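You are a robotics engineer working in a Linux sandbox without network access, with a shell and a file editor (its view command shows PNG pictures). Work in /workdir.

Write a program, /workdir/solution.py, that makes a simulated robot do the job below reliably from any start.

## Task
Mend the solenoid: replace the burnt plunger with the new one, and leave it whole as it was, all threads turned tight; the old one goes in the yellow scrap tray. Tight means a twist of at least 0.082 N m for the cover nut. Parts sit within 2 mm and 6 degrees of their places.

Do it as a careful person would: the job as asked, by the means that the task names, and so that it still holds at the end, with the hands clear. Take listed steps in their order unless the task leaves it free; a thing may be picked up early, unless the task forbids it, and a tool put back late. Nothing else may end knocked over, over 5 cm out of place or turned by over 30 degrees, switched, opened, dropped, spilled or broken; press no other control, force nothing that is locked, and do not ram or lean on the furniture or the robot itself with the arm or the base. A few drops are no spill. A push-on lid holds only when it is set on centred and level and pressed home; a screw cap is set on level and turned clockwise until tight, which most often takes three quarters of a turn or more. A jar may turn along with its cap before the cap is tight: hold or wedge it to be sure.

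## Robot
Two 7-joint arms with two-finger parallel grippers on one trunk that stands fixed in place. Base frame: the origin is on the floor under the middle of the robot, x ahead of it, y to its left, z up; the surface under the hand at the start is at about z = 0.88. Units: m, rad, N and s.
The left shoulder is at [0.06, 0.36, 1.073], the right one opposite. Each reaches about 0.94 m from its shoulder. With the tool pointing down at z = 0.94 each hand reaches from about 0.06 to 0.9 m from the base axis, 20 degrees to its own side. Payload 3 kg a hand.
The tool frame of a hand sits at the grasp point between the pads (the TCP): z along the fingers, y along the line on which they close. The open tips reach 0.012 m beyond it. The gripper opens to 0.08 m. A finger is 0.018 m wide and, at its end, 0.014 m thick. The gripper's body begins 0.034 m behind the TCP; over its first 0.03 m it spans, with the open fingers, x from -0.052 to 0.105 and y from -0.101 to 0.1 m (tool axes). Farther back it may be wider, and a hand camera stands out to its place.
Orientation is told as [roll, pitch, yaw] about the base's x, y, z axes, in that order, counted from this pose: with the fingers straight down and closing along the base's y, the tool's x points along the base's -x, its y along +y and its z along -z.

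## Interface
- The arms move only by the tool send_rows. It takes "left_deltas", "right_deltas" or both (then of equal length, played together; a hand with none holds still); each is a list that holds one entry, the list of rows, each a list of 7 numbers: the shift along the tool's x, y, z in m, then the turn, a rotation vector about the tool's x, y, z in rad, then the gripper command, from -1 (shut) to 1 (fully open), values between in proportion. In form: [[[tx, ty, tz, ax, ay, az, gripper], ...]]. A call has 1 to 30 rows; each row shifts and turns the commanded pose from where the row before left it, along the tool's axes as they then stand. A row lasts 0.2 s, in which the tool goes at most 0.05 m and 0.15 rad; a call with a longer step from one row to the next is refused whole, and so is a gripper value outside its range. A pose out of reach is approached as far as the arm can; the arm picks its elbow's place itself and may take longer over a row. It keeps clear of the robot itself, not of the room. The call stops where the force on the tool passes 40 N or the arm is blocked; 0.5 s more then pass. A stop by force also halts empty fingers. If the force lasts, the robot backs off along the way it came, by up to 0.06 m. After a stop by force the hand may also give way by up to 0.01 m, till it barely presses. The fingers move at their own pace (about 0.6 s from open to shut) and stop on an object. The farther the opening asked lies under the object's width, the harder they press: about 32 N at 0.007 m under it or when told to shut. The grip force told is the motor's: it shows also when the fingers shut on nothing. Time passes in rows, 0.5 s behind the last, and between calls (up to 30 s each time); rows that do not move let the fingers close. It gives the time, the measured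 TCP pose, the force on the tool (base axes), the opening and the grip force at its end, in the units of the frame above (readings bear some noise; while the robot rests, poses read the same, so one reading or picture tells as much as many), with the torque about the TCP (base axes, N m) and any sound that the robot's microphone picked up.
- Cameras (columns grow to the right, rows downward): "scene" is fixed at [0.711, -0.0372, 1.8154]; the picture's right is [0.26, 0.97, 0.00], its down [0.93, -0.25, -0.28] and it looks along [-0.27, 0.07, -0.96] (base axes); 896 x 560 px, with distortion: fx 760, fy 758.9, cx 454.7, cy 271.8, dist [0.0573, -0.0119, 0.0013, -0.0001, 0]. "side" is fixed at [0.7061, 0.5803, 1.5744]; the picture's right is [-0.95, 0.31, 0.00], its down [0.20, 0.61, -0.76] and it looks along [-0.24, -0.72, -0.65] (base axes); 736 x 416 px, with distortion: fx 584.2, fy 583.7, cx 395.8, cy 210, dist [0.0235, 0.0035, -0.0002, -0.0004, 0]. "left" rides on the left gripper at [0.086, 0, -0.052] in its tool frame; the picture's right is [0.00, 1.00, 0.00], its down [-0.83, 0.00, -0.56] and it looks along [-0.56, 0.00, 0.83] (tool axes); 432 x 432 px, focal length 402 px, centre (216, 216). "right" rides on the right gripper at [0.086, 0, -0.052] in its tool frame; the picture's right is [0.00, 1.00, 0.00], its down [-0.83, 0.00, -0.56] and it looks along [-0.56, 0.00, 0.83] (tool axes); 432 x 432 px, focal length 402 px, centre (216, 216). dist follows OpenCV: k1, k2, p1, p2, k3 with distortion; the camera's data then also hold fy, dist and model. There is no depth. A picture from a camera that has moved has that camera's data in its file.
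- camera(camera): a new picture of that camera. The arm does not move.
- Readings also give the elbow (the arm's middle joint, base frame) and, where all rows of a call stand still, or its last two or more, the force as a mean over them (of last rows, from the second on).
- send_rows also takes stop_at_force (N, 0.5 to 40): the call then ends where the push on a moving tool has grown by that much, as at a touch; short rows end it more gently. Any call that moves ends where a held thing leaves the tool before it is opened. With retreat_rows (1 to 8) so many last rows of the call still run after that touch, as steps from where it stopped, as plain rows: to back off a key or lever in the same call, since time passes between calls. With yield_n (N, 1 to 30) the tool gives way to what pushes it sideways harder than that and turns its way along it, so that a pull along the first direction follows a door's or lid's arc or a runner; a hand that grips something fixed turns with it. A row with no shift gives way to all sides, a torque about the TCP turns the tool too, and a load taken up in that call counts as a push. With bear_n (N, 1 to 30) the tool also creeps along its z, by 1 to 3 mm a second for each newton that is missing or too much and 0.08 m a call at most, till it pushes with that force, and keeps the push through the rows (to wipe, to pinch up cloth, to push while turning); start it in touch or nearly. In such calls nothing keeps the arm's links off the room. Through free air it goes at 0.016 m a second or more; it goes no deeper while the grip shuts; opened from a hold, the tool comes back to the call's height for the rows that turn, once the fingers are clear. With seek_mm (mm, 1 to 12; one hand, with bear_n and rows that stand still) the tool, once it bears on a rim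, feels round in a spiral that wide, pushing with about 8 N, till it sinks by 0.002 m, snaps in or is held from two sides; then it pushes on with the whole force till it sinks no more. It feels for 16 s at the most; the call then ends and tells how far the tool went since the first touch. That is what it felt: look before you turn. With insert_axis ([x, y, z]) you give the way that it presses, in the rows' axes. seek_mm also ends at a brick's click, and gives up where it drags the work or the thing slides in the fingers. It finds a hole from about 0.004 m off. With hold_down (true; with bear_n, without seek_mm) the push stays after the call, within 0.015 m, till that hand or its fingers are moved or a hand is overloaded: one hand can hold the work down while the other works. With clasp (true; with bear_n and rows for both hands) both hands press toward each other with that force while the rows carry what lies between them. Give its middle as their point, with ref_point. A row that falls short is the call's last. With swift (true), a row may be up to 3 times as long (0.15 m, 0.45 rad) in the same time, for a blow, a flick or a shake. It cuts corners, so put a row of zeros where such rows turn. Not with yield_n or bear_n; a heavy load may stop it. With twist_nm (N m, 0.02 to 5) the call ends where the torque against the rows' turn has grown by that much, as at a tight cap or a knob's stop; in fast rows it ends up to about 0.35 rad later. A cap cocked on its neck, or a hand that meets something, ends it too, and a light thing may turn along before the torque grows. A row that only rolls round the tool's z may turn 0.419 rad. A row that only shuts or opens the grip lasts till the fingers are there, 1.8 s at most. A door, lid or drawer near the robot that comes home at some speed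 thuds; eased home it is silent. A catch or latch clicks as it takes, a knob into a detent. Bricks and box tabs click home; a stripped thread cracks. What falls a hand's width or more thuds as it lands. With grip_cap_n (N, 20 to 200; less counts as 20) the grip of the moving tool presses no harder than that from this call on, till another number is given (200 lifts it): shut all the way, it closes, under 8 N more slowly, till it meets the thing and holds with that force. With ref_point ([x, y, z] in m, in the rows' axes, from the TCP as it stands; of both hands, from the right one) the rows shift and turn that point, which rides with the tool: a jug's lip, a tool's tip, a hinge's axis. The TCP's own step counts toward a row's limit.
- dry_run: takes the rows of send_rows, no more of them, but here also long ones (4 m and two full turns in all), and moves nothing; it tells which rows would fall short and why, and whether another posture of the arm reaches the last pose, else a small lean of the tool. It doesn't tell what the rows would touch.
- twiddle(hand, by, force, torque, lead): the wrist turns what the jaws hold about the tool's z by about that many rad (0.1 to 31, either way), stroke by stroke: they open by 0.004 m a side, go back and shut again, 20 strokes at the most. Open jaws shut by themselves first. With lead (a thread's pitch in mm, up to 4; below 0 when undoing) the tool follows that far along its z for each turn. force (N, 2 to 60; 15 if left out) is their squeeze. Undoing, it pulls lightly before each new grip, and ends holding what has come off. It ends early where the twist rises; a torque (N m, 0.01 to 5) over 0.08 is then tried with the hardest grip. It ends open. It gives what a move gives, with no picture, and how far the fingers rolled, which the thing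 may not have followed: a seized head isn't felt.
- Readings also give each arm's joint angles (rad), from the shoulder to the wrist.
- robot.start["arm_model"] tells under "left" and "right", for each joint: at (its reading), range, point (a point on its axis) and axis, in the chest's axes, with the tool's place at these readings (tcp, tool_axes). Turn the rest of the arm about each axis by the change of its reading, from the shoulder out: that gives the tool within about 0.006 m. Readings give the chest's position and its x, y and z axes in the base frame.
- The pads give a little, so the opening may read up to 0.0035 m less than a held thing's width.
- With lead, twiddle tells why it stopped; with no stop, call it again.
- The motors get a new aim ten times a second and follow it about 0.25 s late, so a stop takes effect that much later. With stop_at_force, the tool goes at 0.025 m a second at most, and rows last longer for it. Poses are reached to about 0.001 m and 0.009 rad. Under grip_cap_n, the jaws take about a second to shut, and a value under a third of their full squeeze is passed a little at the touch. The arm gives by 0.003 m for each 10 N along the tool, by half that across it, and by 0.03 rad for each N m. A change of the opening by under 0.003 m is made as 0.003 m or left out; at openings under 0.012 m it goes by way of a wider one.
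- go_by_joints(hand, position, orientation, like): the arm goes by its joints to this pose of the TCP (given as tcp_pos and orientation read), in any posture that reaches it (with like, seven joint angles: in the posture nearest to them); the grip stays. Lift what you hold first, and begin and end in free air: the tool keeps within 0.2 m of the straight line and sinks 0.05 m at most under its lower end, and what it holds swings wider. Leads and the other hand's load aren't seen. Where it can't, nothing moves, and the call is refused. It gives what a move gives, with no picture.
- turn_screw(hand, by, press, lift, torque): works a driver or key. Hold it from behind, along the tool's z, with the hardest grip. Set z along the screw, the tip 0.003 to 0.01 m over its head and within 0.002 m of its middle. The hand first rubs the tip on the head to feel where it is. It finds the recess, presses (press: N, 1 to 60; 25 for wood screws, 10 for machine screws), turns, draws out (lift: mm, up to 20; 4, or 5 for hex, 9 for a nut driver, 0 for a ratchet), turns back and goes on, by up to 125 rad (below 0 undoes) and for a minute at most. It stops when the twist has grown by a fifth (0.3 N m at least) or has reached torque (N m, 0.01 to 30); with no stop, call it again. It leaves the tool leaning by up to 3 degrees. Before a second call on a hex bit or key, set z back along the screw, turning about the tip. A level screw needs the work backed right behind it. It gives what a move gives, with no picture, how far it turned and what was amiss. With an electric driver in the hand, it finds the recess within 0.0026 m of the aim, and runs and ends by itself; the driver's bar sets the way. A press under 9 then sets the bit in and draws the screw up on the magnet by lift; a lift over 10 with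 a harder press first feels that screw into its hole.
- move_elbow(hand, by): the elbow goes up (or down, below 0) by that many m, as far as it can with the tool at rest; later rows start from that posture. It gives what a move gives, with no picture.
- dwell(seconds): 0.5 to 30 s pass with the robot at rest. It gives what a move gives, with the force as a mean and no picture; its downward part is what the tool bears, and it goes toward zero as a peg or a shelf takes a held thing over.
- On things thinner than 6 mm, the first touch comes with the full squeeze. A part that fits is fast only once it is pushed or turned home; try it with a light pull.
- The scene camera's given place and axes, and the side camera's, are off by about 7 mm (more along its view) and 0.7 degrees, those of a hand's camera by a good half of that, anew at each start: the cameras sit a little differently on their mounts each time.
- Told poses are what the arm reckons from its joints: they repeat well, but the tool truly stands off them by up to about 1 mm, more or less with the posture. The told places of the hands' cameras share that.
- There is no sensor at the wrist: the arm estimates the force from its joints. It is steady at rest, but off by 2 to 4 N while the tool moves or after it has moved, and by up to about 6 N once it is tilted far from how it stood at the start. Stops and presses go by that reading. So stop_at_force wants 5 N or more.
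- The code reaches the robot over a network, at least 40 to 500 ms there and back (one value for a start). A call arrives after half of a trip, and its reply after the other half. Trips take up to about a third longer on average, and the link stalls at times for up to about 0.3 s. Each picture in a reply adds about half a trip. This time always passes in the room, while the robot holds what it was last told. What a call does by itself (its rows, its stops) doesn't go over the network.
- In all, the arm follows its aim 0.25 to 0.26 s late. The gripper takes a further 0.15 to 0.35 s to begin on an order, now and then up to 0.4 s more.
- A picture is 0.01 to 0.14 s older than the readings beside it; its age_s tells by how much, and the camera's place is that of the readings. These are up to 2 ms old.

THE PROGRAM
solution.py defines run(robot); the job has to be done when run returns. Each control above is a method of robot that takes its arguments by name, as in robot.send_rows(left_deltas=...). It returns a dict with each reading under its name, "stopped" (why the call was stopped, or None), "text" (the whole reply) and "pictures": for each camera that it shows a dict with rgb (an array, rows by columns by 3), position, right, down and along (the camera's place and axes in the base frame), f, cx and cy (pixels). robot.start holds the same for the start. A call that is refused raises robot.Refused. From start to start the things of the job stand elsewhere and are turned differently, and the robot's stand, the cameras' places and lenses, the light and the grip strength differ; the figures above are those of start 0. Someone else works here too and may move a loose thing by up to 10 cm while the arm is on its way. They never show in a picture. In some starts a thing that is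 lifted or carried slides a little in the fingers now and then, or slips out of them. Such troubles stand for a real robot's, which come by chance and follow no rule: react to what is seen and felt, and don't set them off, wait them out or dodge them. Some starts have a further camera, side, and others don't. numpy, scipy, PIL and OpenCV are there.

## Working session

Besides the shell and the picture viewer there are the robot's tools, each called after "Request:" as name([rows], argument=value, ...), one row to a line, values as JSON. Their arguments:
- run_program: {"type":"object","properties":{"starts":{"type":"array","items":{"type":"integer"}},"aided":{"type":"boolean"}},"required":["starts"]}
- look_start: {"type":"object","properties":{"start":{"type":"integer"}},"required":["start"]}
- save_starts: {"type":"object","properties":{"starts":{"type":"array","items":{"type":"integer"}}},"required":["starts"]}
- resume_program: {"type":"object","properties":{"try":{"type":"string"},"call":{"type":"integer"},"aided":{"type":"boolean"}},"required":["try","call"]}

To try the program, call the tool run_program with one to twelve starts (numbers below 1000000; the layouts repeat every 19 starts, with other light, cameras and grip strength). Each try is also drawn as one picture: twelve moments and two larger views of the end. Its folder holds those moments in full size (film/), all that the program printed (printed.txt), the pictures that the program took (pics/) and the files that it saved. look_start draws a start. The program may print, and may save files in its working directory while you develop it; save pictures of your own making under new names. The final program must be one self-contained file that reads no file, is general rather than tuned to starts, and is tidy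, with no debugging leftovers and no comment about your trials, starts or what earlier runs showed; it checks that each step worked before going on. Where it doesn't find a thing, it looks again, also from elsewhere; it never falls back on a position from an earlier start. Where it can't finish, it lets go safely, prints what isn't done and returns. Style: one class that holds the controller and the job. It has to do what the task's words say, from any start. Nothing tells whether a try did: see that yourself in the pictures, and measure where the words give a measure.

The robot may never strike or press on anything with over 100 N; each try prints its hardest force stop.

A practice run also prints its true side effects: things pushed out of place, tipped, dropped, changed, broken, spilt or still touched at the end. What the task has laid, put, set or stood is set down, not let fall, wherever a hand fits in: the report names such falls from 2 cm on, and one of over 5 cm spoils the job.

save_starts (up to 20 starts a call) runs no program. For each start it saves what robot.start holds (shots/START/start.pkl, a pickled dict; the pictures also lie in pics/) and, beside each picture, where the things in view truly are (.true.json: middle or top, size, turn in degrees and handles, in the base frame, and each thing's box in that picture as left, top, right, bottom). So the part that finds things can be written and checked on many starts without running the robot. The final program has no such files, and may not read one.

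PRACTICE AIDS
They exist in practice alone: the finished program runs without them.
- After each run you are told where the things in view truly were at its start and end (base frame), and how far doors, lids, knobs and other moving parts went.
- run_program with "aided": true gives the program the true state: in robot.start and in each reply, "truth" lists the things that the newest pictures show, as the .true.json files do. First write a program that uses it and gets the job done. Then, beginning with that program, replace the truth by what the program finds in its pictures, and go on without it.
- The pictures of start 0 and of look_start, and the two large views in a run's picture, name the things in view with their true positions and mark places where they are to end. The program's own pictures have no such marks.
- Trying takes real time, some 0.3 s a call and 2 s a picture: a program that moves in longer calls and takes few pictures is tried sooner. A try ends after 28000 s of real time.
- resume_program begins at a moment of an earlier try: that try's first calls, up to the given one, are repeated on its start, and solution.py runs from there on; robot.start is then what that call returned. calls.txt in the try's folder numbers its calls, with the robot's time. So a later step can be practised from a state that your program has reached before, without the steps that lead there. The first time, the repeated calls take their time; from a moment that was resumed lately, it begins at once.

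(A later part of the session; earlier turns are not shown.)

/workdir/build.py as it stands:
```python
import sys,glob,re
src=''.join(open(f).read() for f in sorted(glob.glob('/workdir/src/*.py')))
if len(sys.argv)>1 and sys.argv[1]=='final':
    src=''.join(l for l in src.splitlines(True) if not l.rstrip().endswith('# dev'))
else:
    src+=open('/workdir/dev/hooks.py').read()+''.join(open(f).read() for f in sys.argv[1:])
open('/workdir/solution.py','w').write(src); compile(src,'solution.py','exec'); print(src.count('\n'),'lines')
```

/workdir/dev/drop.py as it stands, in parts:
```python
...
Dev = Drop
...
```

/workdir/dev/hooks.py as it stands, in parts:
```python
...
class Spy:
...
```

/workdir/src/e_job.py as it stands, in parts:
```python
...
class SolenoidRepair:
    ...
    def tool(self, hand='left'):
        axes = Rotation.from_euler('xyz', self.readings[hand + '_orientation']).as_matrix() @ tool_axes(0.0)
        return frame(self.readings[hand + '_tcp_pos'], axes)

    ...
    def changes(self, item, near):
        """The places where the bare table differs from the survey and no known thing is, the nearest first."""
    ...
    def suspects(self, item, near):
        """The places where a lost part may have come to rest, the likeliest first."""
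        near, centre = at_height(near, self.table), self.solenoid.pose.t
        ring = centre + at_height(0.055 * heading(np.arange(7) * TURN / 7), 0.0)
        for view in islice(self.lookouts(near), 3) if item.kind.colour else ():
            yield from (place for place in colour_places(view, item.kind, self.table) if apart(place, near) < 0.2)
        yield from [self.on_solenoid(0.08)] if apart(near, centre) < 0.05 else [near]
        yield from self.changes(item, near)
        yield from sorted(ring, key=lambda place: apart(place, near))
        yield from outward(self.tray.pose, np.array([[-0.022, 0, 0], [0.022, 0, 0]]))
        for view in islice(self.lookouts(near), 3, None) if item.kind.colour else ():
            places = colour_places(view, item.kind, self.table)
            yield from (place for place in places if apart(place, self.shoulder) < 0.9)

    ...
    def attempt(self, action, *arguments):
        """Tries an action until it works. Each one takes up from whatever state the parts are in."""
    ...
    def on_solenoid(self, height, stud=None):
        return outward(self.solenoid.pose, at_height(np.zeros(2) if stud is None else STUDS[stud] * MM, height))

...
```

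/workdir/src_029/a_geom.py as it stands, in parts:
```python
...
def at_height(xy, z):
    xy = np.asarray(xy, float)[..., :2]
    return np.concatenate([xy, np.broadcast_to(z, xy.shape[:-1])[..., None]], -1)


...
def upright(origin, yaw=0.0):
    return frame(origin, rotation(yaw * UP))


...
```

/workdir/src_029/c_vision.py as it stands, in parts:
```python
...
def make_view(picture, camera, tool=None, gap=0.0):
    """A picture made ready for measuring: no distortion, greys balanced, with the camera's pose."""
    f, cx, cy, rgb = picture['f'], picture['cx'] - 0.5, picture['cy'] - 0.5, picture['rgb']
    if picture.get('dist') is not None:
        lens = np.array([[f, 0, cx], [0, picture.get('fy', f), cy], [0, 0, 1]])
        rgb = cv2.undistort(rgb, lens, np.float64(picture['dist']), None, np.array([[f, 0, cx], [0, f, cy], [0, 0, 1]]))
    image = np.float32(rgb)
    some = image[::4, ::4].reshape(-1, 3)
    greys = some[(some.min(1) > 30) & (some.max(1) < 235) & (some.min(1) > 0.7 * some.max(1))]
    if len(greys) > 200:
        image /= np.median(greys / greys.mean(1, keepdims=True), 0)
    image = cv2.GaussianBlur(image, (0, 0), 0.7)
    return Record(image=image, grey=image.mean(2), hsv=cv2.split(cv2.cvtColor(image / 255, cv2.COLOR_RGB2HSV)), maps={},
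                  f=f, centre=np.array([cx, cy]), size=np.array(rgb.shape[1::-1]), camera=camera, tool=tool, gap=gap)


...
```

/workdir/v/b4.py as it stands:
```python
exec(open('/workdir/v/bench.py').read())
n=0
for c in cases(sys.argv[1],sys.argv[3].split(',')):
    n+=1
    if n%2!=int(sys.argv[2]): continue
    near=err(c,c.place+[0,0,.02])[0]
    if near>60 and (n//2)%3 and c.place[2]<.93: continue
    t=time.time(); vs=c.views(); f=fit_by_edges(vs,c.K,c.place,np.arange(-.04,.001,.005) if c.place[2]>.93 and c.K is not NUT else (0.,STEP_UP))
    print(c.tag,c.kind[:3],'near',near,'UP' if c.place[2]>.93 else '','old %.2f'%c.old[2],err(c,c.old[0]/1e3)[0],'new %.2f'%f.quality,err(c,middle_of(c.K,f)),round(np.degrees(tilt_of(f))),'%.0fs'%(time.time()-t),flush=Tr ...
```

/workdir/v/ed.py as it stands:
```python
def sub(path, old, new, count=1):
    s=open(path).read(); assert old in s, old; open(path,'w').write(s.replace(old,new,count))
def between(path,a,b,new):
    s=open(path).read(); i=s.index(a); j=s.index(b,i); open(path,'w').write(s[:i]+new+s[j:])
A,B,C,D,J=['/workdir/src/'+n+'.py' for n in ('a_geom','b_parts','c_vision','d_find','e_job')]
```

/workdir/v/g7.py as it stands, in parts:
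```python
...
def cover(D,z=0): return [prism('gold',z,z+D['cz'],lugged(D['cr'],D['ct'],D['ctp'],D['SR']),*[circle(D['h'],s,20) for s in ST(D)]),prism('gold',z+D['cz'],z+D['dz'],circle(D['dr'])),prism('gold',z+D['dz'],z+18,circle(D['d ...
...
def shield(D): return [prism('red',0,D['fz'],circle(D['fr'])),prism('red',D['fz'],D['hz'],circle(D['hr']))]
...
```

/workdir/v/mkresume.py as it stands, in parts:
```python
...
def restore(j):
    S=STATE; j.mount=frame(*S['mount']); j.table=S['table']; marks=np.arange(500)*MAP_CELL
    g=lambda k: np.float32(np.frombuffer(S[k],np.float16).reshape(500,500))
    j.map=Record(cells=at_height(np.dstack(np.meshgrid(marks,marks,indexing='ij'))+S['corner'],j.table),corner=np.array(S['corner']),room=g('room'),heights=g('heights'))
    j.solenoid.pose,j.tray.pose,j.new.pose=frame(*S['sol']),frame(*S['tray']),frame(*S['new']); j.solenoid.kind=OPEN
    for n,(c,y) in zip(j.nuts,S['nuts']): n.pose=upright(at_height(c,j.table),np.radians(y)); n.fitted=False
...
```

```bash
cd /workdir && python - <<'E'
exec(open('v/ed.py').read())
sub(J,"""        yield from self.changes(item, near)
""","""        yield from self.changes(item, near)
        yield self.on_solenoid(0.08)
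""")
E
cat v/mkresume.py | cut -c1-240
```

```text
# python v/mkresume.py run picture_index -> dev/state.py (embedded state for a resumed experiment)
exec(open('/workdir/v/t5.py').read().split("if __name__=='__main__':\n    ims=[]\n    for r in sys.argv[2:]:\n        j,L")[0])
import zlib,base64
r,p=sys.argv[1],int(sys.argv[2]); j,L=job(r)
last=lambda n:[e for e in L[:p+1] if e['truth'] and tr(e,n)][-1]
P=lambda q:(q.t.tolist(),q.R.tolist())
nuts=[(t['centre'],t['yaw']) for t in tr(last('cover nut'),'cover nut')]
S=dict(mount=[x.tolist() for x in L[p]['mount']],table=float(j.table),corner=j.map.corner.tolist(),room=np.float16(j.map.room).tobytes(),heights=np.float16(j.map.heights).tobytes(),
  sol=P(truth(last('solenoid body'),'solenoid body')),tray=P(j.tray.pose),new=P(j.new.pose),nuts=nuts)
open('/workdir/dev/state.py','w').write('''
import zlib,base64
STATE=pickle.loads(zlib.decompress(base64.b64decode(%r)))
def restore(j):
    S=STATE; j.mount=frame(*S['mount']); j.table=S['table']; marks=np.arange(500)*MAP_CELL
    g=lambda k: np.float32(np.frombuffer(S[k],np.float16).reshape(500,500))
    j.map=Record(cells=at_height(np.dstack(np.meshgrid(marks,marks,indexing='ij'))+S['corner'],j.table),corner=np.array(S['corner']),room=g('room'),heights=g('heights'))
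    j.solenoid.pose,j.tray.pose,j.new.pose=frame(*S['sol']),frame(*S['tray']),frame(*S['new']); j.solenoid.kind=OPEN
    for n,(c,y) in zip(j.nuts,S['nuts']): n.pose=upright(at_height(c,j.table),np.radians(y)); n.fitted=False
'''%base64.b64encode(zlib.compress(pickle.dumps(S,2))))
print(L[p]['call'],nuts)
```

```bash
cd /workdir && python v/mkresume.py 031_start167 54 | cut -c1-200 && cat > dev/r1.py <<'E'

def run(robot):
    start = dict(robot.start); start['pictures'] = robot.camera(camera='left')['pictures']
    spy = Spy(robot); spy.start = start; j = spy.owner = Dev(spy); restore(j)
    j.cover.fitted = j.shield.fitted = j.burnt.fitted = False
    j.cover.pose, j.shield.pose = upright(np.array(COVER_AT + [j.table]), 0.0), upright(np.array(SHIELD_AT + [j.table]), 0.0)
    j.burnt.lost_at = at_height(j.tool().t, j.table); j.opening = 0.0
    try:
        j.attempt(j.scrap_plunger); j.attempt(j.put_in, j.new); j.attempt(j.leave)
    finally:
        pickle.dump(spy.log, open('log.pkl', 'wb'))
COVER_AT, SHIELD_AT = [0.665, 0.221], [0.563, 0.264]
E
python build.py dev/state.py dev/r1.py
```

```text
234 [([0.623, 0.288, 0.885], -156.0), ([0.562, 0.336, 0.885], 87.0), ([0.66, 0.335, 0.885], 148.0)]
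1791 lines
```

Request:
resume_program(try="031_start167", call=243, aided=true)

```text
start 167: the program crashed; ended at 2281 s after 483 calls; force stops 0; side effects: none; picture: runs/032_start167/film.png
truly, at the start (base frame, m): solenoid body middle [0.546, 0.014, 0.927], turned -85.0 degrees; new plunger middle [0.554, 0.144, 0.911], turned 51.0 degrees; cover seal middle [0.547, 0.014, 0.954], turned -85.0 degrees; solenoid cover middle [0.548, 0.015, 0.966], turned -85.0 degrees; cover nut middle [0.579, 0.017, 0.965], turned -85.0 degrees; cover nut middle [0.518, 0.045, 0.965], turned -85.0 degrees; cover nut middle [0.524, -0.021, 0.965], turned -85.0 degrees; yellow scrap tray top [0.544, -0.21, 0.884], turned -93.0 degrees; yellow scrap tray middle [0.544, -0.21, 0.894], turned -93.0 degrees; vice jaw middle [0.86, -0.328, 0.958], slid to 0.03 (shut 0.0, open 0.09); wooden plunger block middle [0.539, -0.1, 0.891], turned -83.0 degrees; shaft nut middle [0.815, 0.23, 1.026], turned -70.0 degrees; ribbed pulley middle [0.815, 0.23, 1.017], turned -70.0 degrees; vice handle middle [0.86, -0.415, 0.942], turned to 2160.0 degrees (shut 0.0, open 6480.0); pulley-up alternator middle [0.815, 0.23, 0.956], turned -70.0 degrees; rusty rotor middle [0.813, -0.03, 0.929], turned -90.0 degrees
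truly, at the end (base frame, m): solenoid body middle [0.545, 0.016, 0.927], turned -84.0 degrees; new plunger middle [0.554, 0.144, 0.911], turned 51.0 degrees; arc shield middle [0.563, 0.264, 0.89], turned -98.0 degrees; cover seal middle [0.547, 0.017, 0.955], turned -83.0 degrees; solenoid cover middle [0.665, 0.221, 0.889], turned -46.0 degrees; cover nut middle [0.623, 0.288, 0.885], turned -156.0 degrees; cover nut middle [0.562, 0.336, 0.885], turned 87.0 degrees; cover nut middle [0.66, 0.335, 0.885], turned 148.0 degrees; burnt plunger middle [0.539, 0.023, 0.956], turned -71.0 degrees; yellow scrap tray top [0.544, -0.21, 0.884], turned -93.0 degrees; yellow scrap tray middle [0.544, -0.21, 0.894], turned -93.0 degrees; wooden plunger block middle [0.539, -0.1, 0.891], turned -83.0 degrees; vice jaw middle [0.86, -0.328, 0.958], slid to 0.03 (shut 0.0, open 0.09); rusty rotor middle [0.813, -0.03, 0.929], turned -90.0 degrees; upper right drawer middle [0.591, 0.002, 0.736], slid to 0.0 (shut 0.0, open 0.32); vice handle middle [0.86, -0.415, 0.942], turned to 2160.0 degrees (shut 0.0, open 6480.0)
truly, parts that move: vice jaw slides from 0 (shut) to 90 (open) mm: 30 at the start, 30 to 30 on the way, 30 at the end; vice handle turns from 0 (shut) to 6480 (open) degrees: 2160 at the start, 2160 to 2160 on the way, 2160 at the end; upper right drawer slides from 0 (shut) to 320 (open) mm: 0 at the start, 0 to 0 on the way, 0 at the end
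Trying again: the fingers missed the burnt plunger.
Trying again: the hand met something on its way to the burnt plunger.
Trying again: the hand met something on its way to the burnt plunger.
Trying again: the hand met something on its way to the burnt plunger.
Trying again: the hand met something on its way to the burnt plunger.
Trying again: the hand met something on its way to the burnt plunger.
Trying again: the hand met something on its way to the burnt plunger.
Trying again: the hand met something on its way to the burnt plunger.
Trying again: the hand met something on its way to the burnt plunger.
Trying again: the hand met something on its way to the burnt plunger.
Trying again: the hand met something on its way to the burnt plunger.
Trying again: the hand met something on its way to the burnt plunger.
Traceback (most recent call last):
  File "solution.py", line 1788, in run
    j.attempt(j.scrap_plunger); j.attempt(j.put_in, j.new); j.attempt(j.leave)
    ~~~~~~~~~^^^^^^^^^^^^^^^^^
  File "solution.py", line 1272, in attempt
    return action(*arguments)
  File "solution.py", line 1691, in scrap_plunger
    (self.take_out if self.burnt.fitted else self.fetch)(self.burnt)
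    ~~~~~~~~~~~~~~~~~~~~~~~~~~~~~~~~~~~~~~~~~~~~~~~~~~~~^^^^^^^^^^^^
  File "solution.py", line 1566, in fetch
    self.set_aside(item)
    ~~~~~~~~~~~~~~^^^^^^
  File "solution.py", line 1560, in set_aside
    self.pick_up_anyhow(item)
    ~~~~~~~~~~~~~~~~~~~^^^^^^
  File "solution.py", line 1390, in pick_up_anyhow
    raise Failure(f'the {kind.name} lies where the hand cannot take it')
<run_path>.Failure: the burnt plunger lies where the hand cannot take it
```

```bash
cd /workdir && cut -c1-190 runs/032_start167/trace.txt | sed 's/np.float64//g' | head -50
```

```text
 614 c0 p-1 SEARCH burnt plunger
 628 c6 p2 examine [ 0.54 -0.05  0.88] [552.35 -93.65 918.86] 0.6366 0.1999 False
 654 c12 p5 examine [0.54 0.01 0.96] [542.25  23.12 947.78] 0.9287 0.2423 False
 697 c18 p8 examine [ 0.53 -0.04  0.88] [538.63 -76.24 894.97] 1.7511 0.2292 False
 726 c28 p11 examine [ 0.58 -0.03  0.88] [560.13 -44.68 895.45] 1.578 0.2021 False
 757 c37 p14 examine [ 0.49 -0.01  0.88] [510.19  12.35 908.02] 0.7281 0.2001 False
 785 c47 p17 examine [0.6  0.01 0.88] [602.21  12.02 909.06] 1.0326 0.231 False
 811 c59 p20 examine [0.49 0.04 0.88] [521.76  67.42 910.26] 0.7532 0.1705 False
 840 c71 p23 examine [0.58 0.06 0.88] [555.88  62.79 903.96] 1.1046 0.1785 False
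 867 c83 p26 examine [0.53 0.07 0.88] [528.96  66.42 902.86] 1.0023 0.1408 False
 891 c90 p29 examine [ 0.52 -0.21  0.88] [ 522.5  -251.1   912.52] 0.7248 0.2424 False
 914 c96 p32 examine [ 0.57 -0.21  0.88] [ 566.09 -249.05  920.22] 0.7622 0.2623 False
 914 c96 p32 ANYHOW burnt plunger -3.122 0.7 crowding 113 cost 12.0169 {'slant': (-0.06216673989127042), 'skew': (1.668292119079775e-16), 'stands': np.True_, 'lean': np.f
 946 c103 p32 SETBACK the fingers missed the burnt plunger
 950 c105 p32 SEARCH burnt plunger
 964 c113 p35 examine [ 0.56 -0.24  0.88] [ 565.43 -246.32  921.09] 0.7638 0.2428 False
 986 c119 p38 examine [0.54 0.01 0.96] [538.6   21.22 955.01] 1.1404 0.3041 True
 986 c119 p38 ANYHOW burnt plunger -0.796 -0.45 crowding 50 cost 8.3589 {'slant': (0.6904077541646041), 'skew': (6.746294928639798e-17), 'stands': np.True_, 'lean': np.fl
1024 c122 p38 TOUCH [0.535, 0.0425, 0.9854] [0.1, 0.0, -0.2]
1024 c122 p38 SETBACK the hand met something on its way to the burnt plunger
1026 c123 p38 SEARCH burnt plunger
1034 c129 p41 examine [0.54 0.01 0.96] [538.     4.33 955.94] 0.619 0.2788 False
1080 c140 p44 examine [0.53 0.07 0.88] [516.91  66.92 911.92] 0.7066 0.1584 False
1110 c152 p47 examine [0.49 0.04 0.88] [510.91  62.56 905.16] 0.975 0.1794 False
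1142 c164 p50 examine [0.58 0.06 0.88] [532.88  23.4  909.31] 2.2735 0.1773 False
1173 c173 p53 examine [ 0.49 -0.01  0.88] [520.35  -0.64 892.4 ] 0.9722 0.1958 False
1203 c183 p56 examine [0.6  0.01 0.88] [596.19  19.67 901.96] 1.0229 0.2173 False
1227 c190 p59 examine [ 0.53 -0.04  0.88] [540.53 -75.89 891.46] 1.6765 0.2335 False
1257 c200 p62 examine [ 0.58 -0.03  0.88] [572.8  -27.22 893.48] 1.4849 0.2042 False
1281 c206 p65 examine [ 0.52 -0.21  0.88] [ 536.94 -247.47  918.2 ] 0.7833 0.2036 False
1305 c212 p68 examine [ 0.57 -0.21  0.88] [ 541.69 -248.47  919.37] 0.8022 0.2148 False
1305 c212 p68 ANYHOW burnt plunger -0.2635 0.0 crowding 52 cost 7.8801 {'slant': (0.618986454003251), 'skew': (3.553720651222626e-16), 'stands': np.True_, 'lean': np.floa
1324 c215 p68 TOUCH [0.5299, 0.0154, 0.9877] [1.1, 0.5, 0.3]
1324 c215 p68 SETBACK the hand met something on its way to the burnt plunger
1326 c216 p68 SEARCH burnt plunger
1334 c222 p71 examine [0.54 0.01 0.96] [537.99  20.53 954.53] 1.1689 0.3152 True
1334 c222 p71 ANYHOW burnt plunger -0.8402 0.0 crowding 60 cost 16.9016 {'slant': (1.1688700588108256), 'skew': (6.271305310207011e-17), 'stands': np.False_, 'lean': 0.0}
1372 c225 p71 TOUCH [0.5351, 0.0428, 0.9864] [0.1, 0.2, 0.4]
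1372 c225 p71 SETBACK the hand met something on its way to the burnt plunger
1373 c226 p71 SEARCH burnt plunger
1381 c232 p74 examine [0.54 0.01 0.96] [538.34  21.03 953.98] 1.132 0.3227 True
1381 c232 p74 ANYHOW burnt plunger -0.8201 0.2 crowding 60 cost 17.2979 {'slant': (1.332022625118909), 'skew': (6.904859279446159e-16), 'stands': np.False_, 'lean': 0.2}
1419 c235 p74 TOUCH [0.5346, 0.0427, 0.9855] [2.5, -0.5, 1.1]
1419 c235 p74 SETBACK the hand met something on its way to the burnt plunger
1421 c236 p74 SEARCH burnt plunger
1428 c242 p77 examine [0.54 0.01 0.96] [537.59  21.36 956.25] 1.1771 0.294 True
1428 c242 p77 ANYHOW burnt plunger -0.8683 0.45 crowding 80 cost 19.0051 {'slant': (1.6270709424720788), 'skew': (5.106734778699977e-16), 'stands': np.False_, 'lean': 0.4
1466 c245 p77 TOUCH [0.5351, 0.0434, 0.986] [0.8, 1.4, -0.1]
1466 c245 p77 SETBACK the hand met something on its way to the burnt plunger
1468 c246 p77 SEARCH burnt plunger
```

```bash
cd /workdir && ls && python build.py final && python v/lint.py && wc solution.py
```

```text
build.py
dev
lm.py
mont.py
my
pics
runs
shots
solution.py
src
src_016
src_018
src_019
src_026
src_027
src_029
start0
summ.py
v
zoom.py
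1713 lines
undefined set()
no attr set()
unused ['__init__']
long lines 0
 1713 10565 88735 solution.py
```

```bash
cd /workdir && sed -n 1,480p solution.py
```

```text
"""Mend a solenoid: take it apart, swap its burnt plunger for the new one, and screw it together again."""
from itertools import islice
from types import SimpleNamespace as Record

import cv2
import numpy as np
from scipy.optimize import least_squares
from scipy.spatial.transform import Rotation

MM = 1e-3
TURN = 2 * np.pi
UP = np.array([0.0, 0.0, 1.0])


# ---------------------------------------------------------------- geometry

def wrap(angle, period=TURN):
    return (angle + period / 2) % period - period / 2


def heading(angle):
    return np.stack([np.cos(angle), np.sin(angle)], -1)


def bearing(vector):
    return np.arctan2(vector[1], vector[0])


def rotation(vector):
    return Rotation.from_rotvec(vector).as_matrix()


def rotation_vector(matrix):
    return Rotation.from_matrix(matrix).as_rotvec()


def at_height(xy, z):
    xy = np.asarray(xy, float)[..., :2]
    return np.concatenate([xy, np.broadcast_to(z, xy.shape[:-1])[..., None]], -1)


def apart(a, b):
    return np.linalg.norm(np.asarray(a)[..., :2] - np.asarray(b)[..., :2], axis=-1)


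def frame(origin, axes=np.eye(3)):
    return Record(t=np.array(origin, float), R=np.array(axes, float))


def upright(origin, yaw=0.0):
    return frame(origin, rotation(yaw * UP))


def outward(pose, points):
    """From the coordinates of a pose to those of its parent."""
    return points @ pose.R.T + pose.t


def inward(pose, points):
    return (points - pose.t) @ pose.R


def compose(a, b):
    return frame(outward(a, b.t), a.R @ b.R)


def relative(a, b):
    return frame(inward(a, b.t), a.R.T @ b.R)


def yaw_of(pose):
    return bearing(pose.R[:, 0])


def tilt_of(pose):
    return np.arccos(np.clip(pose.R[2, 2], -1, 1))


def tool_axes(yaw, lean=0.0):
    """Fingers down, turned by yaw, then leaning about the closing line (above 0 the camera swings overhead)."""
    return rotation(yaw * UP) @ np.diag([-1.0, 1.0, -1.0]) @ rotation([0, lean, 0])


# ---------------------------------------------------------------- the parts, as stacks of prisms (sizes in mm)

STUDS = 38.45 * heading(np.arange(3) * TURN / 3)


def circle(radius, centre=(0, 0)):
    return radius * heading(np.linspace(0, TURN, int(np.clip(4 * radius, 20, 72)), endpoint=False)) + centre


def evenly(loop, count):
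    length = np.r_[0, np.cumsum(apart(loop[1:], loop[:-1]))]
    marks = np.linspace(0, length[-1], count, endpoint=False)
    return np.c_[np.interp(marks, length, loop[:, 0]), np.interp(marks, length, loop[:, 1])]


def lugged(radius, tip, taper):
    """A disc with a tapered lug round each stud."""
    angles, flanks = np.linspace(0, TURN, 1441), np.radians(np.linspace(taper - 90, 90 - taper, 61))
    slant = np.maximum(np.cos(wrap(angles, TURN / 3)[:, None] - flanks), 1e-6)
    lug = ((STUDS[0, 0] * np.cos(flanks) + tip) / slant).min(1)
    return evenly(np.maximum(radius, lug)[:, None] * heading(angles), 150)


def hexagon(radius):
    return evenly(radius * heading(np.arange(7) * TURN / 6), 30)


def oblong(length, width, corner=6):
    directions = heading(np.linspace(0.01, TURN + 0.01, 41))
    return evenly(corner * directions + np.sign(directions) * [length / 2 - corner, width / 2 - corner], 120)


def prism(colour, bottom, top, outline, *holes, measured=True):
    return Record(colour=colour, z=np.array([bottom, top]) * MM, measured=measured and colour != 'grey',
                  loops=[outline * MM] + [hole[::-1] * MM for hole in holes])


def unmeasured(model):
    return [Record(**{**vars(solid), 'measured': False}) for solid in model]


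def cover_model(z, holes):
    return [prism('gold', z, z + 3, lugged(31.3, 7.7, 18.6), *[circle(3.5, stud) for stud in STUDS if holes]),
            prism('gold', z + 3, z + 15, circle(22.5)), prism('gold', z + 15, z + 18, circle(19.8))]


def plunger_model(colour):
    return [prism('grey', 0, 36.8, circle(10)), prism(colour, 36.8, 40, circle(18.6)),
            prism('steel', 40, 41.1, circle(8.75)), prism('grey', 41.1, 62, circle(6))]


def stud_model(z, bare):
    """The three studs above a face at height z; those that aren't bare may carry a nut."""
    model = []
    for number, stud in enumerate(STUDS):
        if number in bare:
            model += [prism('grey', z, z + 3, circle(3.6, stud)), prism('steel', z + 3, 92.2, circle(3.1, stud)),
                      prism('steel', 92.2, 94.1, circle(2.1, stud))]
        else:
            model.append(prism('grey', z, 94, circle(7.2, stud)))
    return model


def part(name, colour, model, period=None, tilts=(), leeway=1.0, **sizes):
    """A kind of thing. Its origin is the middle of its foot, and period the turn after which it looks the same.

    centre: height of the patch by which it is spotted     grip: height of the TCP when it is picked up
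    width: the fingers' gap on it                          room: radius of bare table that it and the fingers need
    home: height of its foot in the solenoid               mouth: height of its foot as it enters
    take: height of the TCP when it is taken out           opening: the fingers' gap on their way in
    handle: height at which it is gripped when fallen      leeway: tilt from which it drops back on its foot
    One that has no colour all over is looked for by its edges, at the tilts given.
    """
    radius = max(apart(solid.loops[0], (0, 0)).max() for solid in model)
    return Record(name=name, colour=colour, model=model, period=period, tilts=tilts, leeway=leeway, radius=radius,
                  height=max(solid.z[1] for solid in model), portable='grip' in sizes, upturned=False,
                  **{key: size * MM for key, size in sizes.items()})


def on_its_back(kind, width, handle):
    """The part as it is handled when upside down: taken across its flange and stood on edge, so that it tips over."""
    return Record(**{**vars(kind), 'upturned': True, 'leeway': 2.0, 'width': width * MM, 'handle': handle * MM})


SEAL_MODEL = [prism('grey', 40, 72, lugged(31.5, 7.5, 20), circle(24)),
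              prism('blue', 72, 77, lugged(33.35, 7.85, 21.6), circle(23.6))]
PLUNGER_SIZES = dict(centre=40, grip=64, width=11, room=35, home=20, mouth=41, take=84, opening=15.5,
                     handle=55, leeway=0.08, tilts=(0.0, 0.33, 0.66, 1.0, 1.32, 1.65, 2.0))
OPEN = part('solenoid', 'blue', SEAL_MODEL + unmeasured(stud_model(77, range(3))), TURN / 3, centre=75)
CLOSED = part('solenoid', 'gold', SEAL_MODEL + cover_model(77, False) + stud_model(80, ()), TURN / 3, centre=85)
TRAY = part('scrap tray', 'yellow', [prism('yellow', 0, 27, oblong(115, 90))], np.pi, centre=14)
NUT = part('cover nut', None, [prism('grey', 0, 11, hexagon(6.8), circle(3.25))], TURN / 6,
           centre=10, grip=15.5, width=11.5, room=28, home=86, mouth=94, opening=19,
           handle=6, leeway=0.62, tilts=(0.0, np.pi / 2))
COVER = part('cover', 'gold', cover_model(0, True), TURN / 3,
             centre=7, grip=17.5, width=43.3, room=50, home=77, mouth=94, take=94.5, opening=54, handle=11)
SHIELD = part('arc shield', 'red', [prism('red', 0, 1.2, circle(20.9)), prism('red', 1.2, 18.7, circle(9.3))],
              centre=5, grip=22, width=17.8, room=34, home=61, mouth=82, take=88.5, opening=25, handle=13.5)
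BURNT = part('burnt plunger', None, plunger_model('grey'), **PLUNGER_SIZES)
NEW = part('new plunger', 'orange', plunger_model('orange'), **PLUNGER_SIZES)
ON_ITS_BACK = {COVER.name: on_its_back(COVER, 62, 1.5), SHIELD.name: on_its_back(SHIELD, 41, 0.6)}

# ---------------------------------------------------------------- pictures

# hue, hue tolerance, least saturation, and a mix of R, G, B that is zero on any grey
COLOURS = {'blue': (220, 20, 0.45, (-1, 0, 1)), 'gold': (48, 12, 0.35, (0.5, 0.5, -1)),
           'red': (356, 14, 0.5, (1, -0.5, -0.5)), 'orange': (23, 10, 0.45, (1, 0, -1)),
           'yellow': (52, 10, 0.65, (0.5, 0.5, -1))}


def camera_pose(picture):
    axes = np.c_[picture['right'], picture['down'], picture['along']]
    return frame(picture['position'], Rotation.from_matrix(axes).as_matrix())


def make_view(picture, camera, tool=None, gap=0.0):
    """A picture made ready for measuring: no distortion, greys balanced, with the camera's pose."""
    f, cx, cy, rgb = picture['f'], picture['cx'] - 0.5, picture['cy'] - 0.5, picture['rgb']
    if picture.get('dist') is not None:
        lens = np.array([[f, 0, cx], [0, picture.get('fy', f), cy], [0, 0, 1]])
        rgb = cv2.undistort(rgb, lens, np.float64(picture['dist']), None, np.array([[f, 0, cx], [0, f, cy], [0, 0, 1]]))
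    image = np.float32(rgb)
    some = image[::4, ::4].reshape(-1, 3)
    greys = some[(some.min(1) > 30) & (some.max(1) < 235) & (some.min(1) > 0.7 * some.max(1))]
    if len(greys) > 200:
        image /= np.median(greys / greys.mean(1, keepdims=True), 0)
    image = cv2.GaussianBlur(image, (0, 0), 0.7)
    return Record(image=image, grey=image.mean(2), hsv=cv2.split(cv2.cvtColor(image / 255, cv2.COLOR_RGB2HSV)), maps={},
                  f=f, centre=np.array([cx, cy]), size=np.array(rgb.shape[1::-1]), camera=camera, tool=tool, gap=gap)


def colour_maps(view, colour):
    """How surely each pixel has this colour, and how strongly."""
    if colour not in view.maps:
        hue, tolerance, saturation, mix = COLOURS[colour]
        h, s, v = view.hsv
        sure = (np.clip((tolerance - np.abs(wrap(h - hue, 360))) / 4 + 0.5, 0, 1)
                * np.clip((s - saturation) / 0.15 + 0.5, 0, 1) * np.clip((v - 0.08) / 0.06, 0, 1))
        view.maps[colour] = np.float32(sure), view.image @ np.float32(mix)
    return view.maps[colour]


def project(view, points):
    local = inward(view.camera, points)
    return view.f * local[..., :2] / np.maximum(local[..., 2:], 1e-3) + view.centre


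def unproject(view, pixels, z):
    ray = at_height((pixels - view.centre) / view.f, 1.0) @ view.camera.R.T
    return view.camera.t + ray * (z - view.camera.t[2]) / np.minimum(ray[..., 2:], -1e-3)


def inside(view, pixels, margin=5):
    return ((pixels > margin) & (pixels < view.size - 1 - margin)).all(-1)


def sample(image, pixels):
    grid = np.float32(pixels).reshape(len(pixels), -1, 2)
    values = cv2.remap(image, grid, None, cv2.INTER_LINEAR, borderMode=cv2.BORDER_REPLICATE)
    return values.reshape(pixels.shape[:-1])


def finger_hulls(view):
    if view.tool is None:
        return []
    outline = ((-1, 13), (15.5, 13), (-1, -30), (20, -8), (40, -30))
    return [outward(view.tool, np.array([[x * MM, side * (view.gap / 2 + y * MM), z * MM]
                                         for x in (-9.5, 9.5) for y, z in outline])) for side in (-1, 1)]


def paint(view, hulls, canvas, value):
    for hull in hulls:
        cv2.fillConvexPoly(canvas, cv2.convexHull(np.int32(np.clip(project(view, hull), -9e3, 9e3))), value)
    return canvas


def image_normals(view, points, tangents, normals):
    pixels = project(view, points)
    along = project(view, points + 1e-4 * tangents) - pixels
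    across = along[:, ::-1] * [1, -1] / (np.linalg.norm(along, axis=1, keepdims=True) + 1e-9)
    side = ((project(view, points + 1e-4 * normals) - pixels) * across).sum(1, keepdims=True)
    return pixels, across * np.sign(side)


def silhouette(solid, eye):
    """Points of a prism's outline as seen from eye, with their tangents and outward normals."""
    near, far = solid.z[::-1] if eye[2] > np.mean(solid.z) else solid.z
    points, tangents, normals = [], [], []
    for number, loop in enumerate(solid.loops):
        tangent = at_height(np.roll(loop, -1, 0) - np.roll(loop, 1, 0), 0.0)
        tangent /= np.linalg.norm(tangent, axis=1, keepdims=True)
        normal = np.cross(tangent, UP)
        facing = ((eye[:2] - loop) * normal[:, :2]).sum(1) > 0
        points.append(at_height(loop, np.where(facing, far, near)))
        tangents.append(tangent)
        normals.append(normal)
        heights = np.arange(solid.z[0] + MM, solid.z[1] - MM, 1.2 * MM)
        for i in np.flatnonzero(facing != np.roll(facing, 1)) if number == 0 else []:
            points.append(at_height(np.tile(loop[i], (len(heights), 1)), heights))
            tangents.append(np.tile(UP, (len(heights), 1)))
            normals.append(np.tile(normal[i], (len(heights), 1)))
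    return np.vstack(points), np.vstack(tangents), np.vstack(normals)


def model_edges(view, model, pose, hidden=()):
    """The model's visible colour edges, by colour: their points, pixels and normals (pointing off the colour)."""
    eye = inward(pose, view.camera.t)
    model = sorted(model, key=lambda s: (s.z[0] * np.sign(eye[2]), -apart(s.loops[0].mean(0), eye)))
    ids = np.zeros(view.grey.shape, np.uint8)
    for number, solid in enumerate(model, 1):
        low, high = ([np.int32(16 * np.clip(project(view, outward(pose, at_height(loop, z))), -2e3, 2e3))
                      for loop in solid.loops] for z in solid.z)
        for a, b in zip(low, high):
            for wall in np.stack([a, np.roll(a, 1, 0), np.roll(b, 1, 0), b], 1):
                cv2.fillConvexPoly(ids, wall, number, cv2.LINE_8, 4)
        cv2.fillPoly(ids, high if eye[2] > solid.z[0] else low, number, cv2.LINE_8, 4)
    paint(view, [*hidden, *finger_hulls(view)], ids, 255)
    colours = np.array(['none'] + [solid.colour for solid in model] + ['none'] * (255 - len(model)))
    groups = {}
    for number, solid in enumerate(model, 1):
        if not solid.measured:
            continue
        points, tangents, normals = silhouette(solid, eye)
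        pixels, across = image_normals(view, outward(pose, points), tangents @ pose.R.T, normals @ pose.R.T)
        own, near, far = (ids[tuple(np.clip(np.int32(pixels + step * across + 0.5), 0, view.size - 1).T[::-1])]
                          for step in (-1.5, 1.7, 3.5))
        free = inside(view, pixels) & (own == number) & (near < number) & (far < number)
        for colour in COLOURS:
            if colour == solid.colour:
                keep, sign = free & (colours[near] != colour) & (colours[far] != colour), 1
            else:
                keep, sign = free & (colours[near] == colour) & (colours[far] == colour) & (solid.colour == 'steel'), -1
            if keep.any():
                groups.setdefault(colour, []).append(np.c_[points, pixels, sign * across][keep])
    return {colour: np.split(np.vstack(rows), [3, 5], axis=1) for colour, rows in groups.items()}


def strongest_step(slope, weight, offsets):
    """Per row, the offset of the peak of slope that weight favours, and whether there is one."""
    rows, last = np.arange(len(slope)), slope.shape[1] - 2
    best = np.clip((slope * weight).argmax(1), 1, last)
    found = (slope * weight)[rows, best] > 4
    for _ in range(2):
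        a, b, c = (slope[rows, best + step] for step in (-1, 0, 1))
        best = np.clip(best + (c > b) - (a > b), 1, last)
    a, b, c = (slope[rows, best + step] for step in (-1, 0, 1))
    between = np.clip((a - c) / np.minimum(a - 2 * b + c, -1e-6), -1, 1)
    return offsets[best] + 0.25 * between, found & (b >= a) & (b >= c)


def match_edges(view, edges, reach):
    """Seeks each model edge within reach pixels; gives the points, pixels and normals of those found."""
    offsets = np.arange(-reach - 2, reach + 2.1, 0.5)
    rows = [np.zeros((0, 7))]
    for colour, (points, pixels, normals) in edges.items():
        spots = pixels[:, None] + offsets[:, None] * normals[:, None]
        sure, strength = (sample(layer, spots) for layer in colour_maps(view, colour))
        weight = sure[:, :-8] * (1.15 - sure[:, 8:]) * np.exp(-0.5 * (offsets[4:-4] / (reach + 1)) ** 2)
        shift, found = strongest_step(strength[:, 2:-6] - strength[:, 6:-2], weight, offsets[4:-4])
        rows.append(np.c_[points, pixels + shift[:, None] * normals, normals][found])
    return np.split(np.vstack(rows), [3, 5], axis=1)


def misfit(view, pose, matches):
    points, pixels, normals = matches
    return ((pixels - project(view, outward(pose, points))) * normals).sum(1)


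def refine(view, model, guess, slack, reaches=(6, 3, 2, 2), hidden=(), start=None):
    """Fits the model's edges to the picture. slack is how far the pose may stray from guess (x, y, z, then turns).

    The pose comes back with its quality, the share of the visible edge points that lie on an edge in the picture.
    """
    pose, stiffness = start or guess, 1 / np.square(slack)
    for reach in reaches:
        edges = model_edges(view, model, pose, hidden)
        matches = points, _, normals = match_edges(view, edges, reach)
        for _ in range(3):
            world = outward(pose, points)
            local = inward(view.camera, world)
            by_depth = -(normals * local[:, :2]).sum(1) / local[:, 2]
            slope = (view.f / local[:, 2:] * np.c_[normals, by_depth]) @ view.camera.R.T
            jacobian = np.c_[slope, np.cross(world - pose.t, slope)]
            error = misfit(view, pose, matches)
            weighted = jacobian.T / (1 + (error / (0.35 * reach)) ** 2) ** 2
            strayed = np.r_[pose.t - guess.t, rotation_vector(pose.R @ guess.R.T)]
            step = np.linalg.solve(weighted @ jacobian + np.diag(stiffness), weighted @ error - stiffness * strayed)
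            pose = frame(pose.t + step[:3], rotation(step[3:]) @ pose.R)
    visible = sum(len(group[0]) for group in edges.values())
    tolerance = np.maximum(1.2, 0.35 * MM * view.f / inward(view.camera, outward(pose, matches[0]))[:, 2])
    pose.quality = (np.abs(misfit(view, pose, matches)) < tolerance).sum() / max(visible, 40)
    pose.matches = matches
    return pose


# ---------------------------------------------------------------- finding things

GOOD_FIT = 0.55


def standing_slack(kind, height=0.002):
    return np.array([0.01, 0.01, height, 1e-3, 1e-3, 0.2 if kind.period else 1e-3])


def line_up(view, kind, guess, hidden=(), reach=36):
    """Turns and shifts the model over the picture until its outline runs along the part's colour, then fits it."""
    shifts = np.dstack(np.meshgrid(*[np.arange(-reach, reach + 1, 2.0)] * 2)).reshape(-1, 1, 2)
    best, start = 0.0, None
    for yaw in np.arange(0, kind.period, np.pi / 21) if kind.period else [0.0]:
        pose = frame(guess.t, guess.R @ rotation(yaw * UP))
        score, count = np.zeros(len(shifts)), 0
        for colour, (_, pixels, normals) in model_edges(view, kind.model, pose, hidden).items():
            sure, pixels, normals = colour_maps(view, colour)[0], pixels[::2], normals[::2]
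            within, beyond = (sample(sure, pixels + shifts + step * normals) for step in (-2.5, 2.5))
            score += (within - beyond).sum(1)
            count += len(pixels)
        if score.max() / max(count, 20) > best:
            best, middle = score.max() / max(count, 20), outward(pose, kind.centre * UP)
            moved = unproject(view, project(view, middle) + shifts[score.argmax(), 0], middle[2])
            start = frame(pose.t + moved - middle, pose.R)
    return start and refine(view, kind.model, start, standing_slack(kind), hidden=hidden)


def colour_places(view, kind, table):
    """Where on the table there are patches of the part's colour and of about its size, the likeliest first."""
    mask = cv2.morphologyEx(np.uint8(colour_maps(view, kind.colour)[0] > 0.5), cv2.MORPH_CLOSE, np.ones((3, 3)))
    _, _, stats, centres = cv2.connectedComponentsWithStats(mask)
    points = unproject(view, centres[1:], table + kind.centre)
    area = stats[1:, cv2.CC_STAT_AREA] * (inward(view.camera, points)[:, 2] / view.f) ** 2
    faces = [np.float32(solid.loops[0]) for solid in kind.model if solid.colour == kind.colour]
    share = area / max(map(cv2.contourArea, faces))
    return [at_height(points[i], table) for i in np.argsort(np.abs(np.log(share / 0.8)))[:6]
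            if 0.1 < share[i] < 6 and stats[i + 1, cv2.CC_STAT_AREA] > 60]


def find_part(view, kind, table, hidden=()):
    """The poses in which such a part may stand on the table, the best fit first."""
    fits = [line_up(view, kind, frame(place), hidden) for place in colour_places(view, kind, table)]
    return sorted((fit for fit in fits if fit), key=lambda fit: -fit.quality)


def track(view, kind, pose, hidden=()):
    """The part's pose if it stands about where it did, with its yaw counted on from the old one."""
    fit = refine(view, kind.model, pose, standing_slack(kind), (10, 6, 3, 2), hidden)
    if fit.quality < GOOD_FIT:
        fit = line_up(view, kind, pose, hidden)
    # Less evidence will do for a thing that is just where it was.
    is_good = fit and fit.quality >= (GOOD_FIT if apart(fit.t, pose.t) > 2 * MM else 0.7 * GOOD_FIT)
    return counted_on(fit, pose, kind) if is_good else None


def counted_on(fit, old, kind):
    turn = yaw_of(old) - yaw_of(fit)
    pose = upright(fit.t, yaw_of(old) - (wrap(turn, kind.period) if kind.period else 0.0))
    pose.quality = fit.quality
    return pose


def hull(kind, pose):
    return outward(pose, np.vstack([at_height(solid.loops[0], z) for solid in kind.model for z in solid.z]))


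def middle_of(kind, pose):
    return outward(pose, kind.height / 2 * UP)


NUT_CELL = 0.2 * MM


def plane_patch(view, pose, half, cell):
    """The log brightness of a square of the pose's xy plane; rows run along its x."""
    marks = np.arange(-round(half / cell), round(half / cell) + 1) * cell
    pixels = project(view, outward(pose, at_height(np.dstack(np.meshgrid(marks, marks, indexing='ij')), 0.0)))
    return np.float32(np.log(sample(view.grey, pixels) + 15)), marks, pixels


def nut_pattern(cell):
    """A nut's end face, with the camera toward the last rows: a dark hole, a light ring and a gleaming chamfer."""
    marks = np.arange(-round(7 * MM / cell), round(7 * MM / cell) + 1) * cell / MM
    x, y = np.meshgrid(marks, marks, indexing='ij')
    r = np.hypot(x, y) + 1e-6
    pattern = np.select([r < 3.25, r < 5.0, r < 6.2], [-1.0, 0.45, 0.2 + 0.7 * np.maximum(x / r, 0)], 0.0)
    return cv2.GaussianBlur(np.float32(pattern), (0, 0), max(0.3 * MM / cell, 0.5))


def facing_camera(view, point):
    return upright(point, bearing(view.camera.t - point))


def nut_near(view, top, reach):
    """The middle of the upper face of a standing nut within reach of top, and how well it fits the pattern."""
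    plane, pattern = facing_camera(view, top), nut_pattern(NUT_CELL)
    patch, marks, _ = plane_patch(view, plane, reach + 7 * MM, NUT_CELL)
    score = cv2.matchTemplate(patch, pattern, cv2.TM_CCOEFF_NORMED)
    peak = np.array(np.unravel_index(score.argmax(), score.shape)) + len(pattern) // 2
    return outward(plane, at_height(marks[peak], 0.0)), score.max()
```

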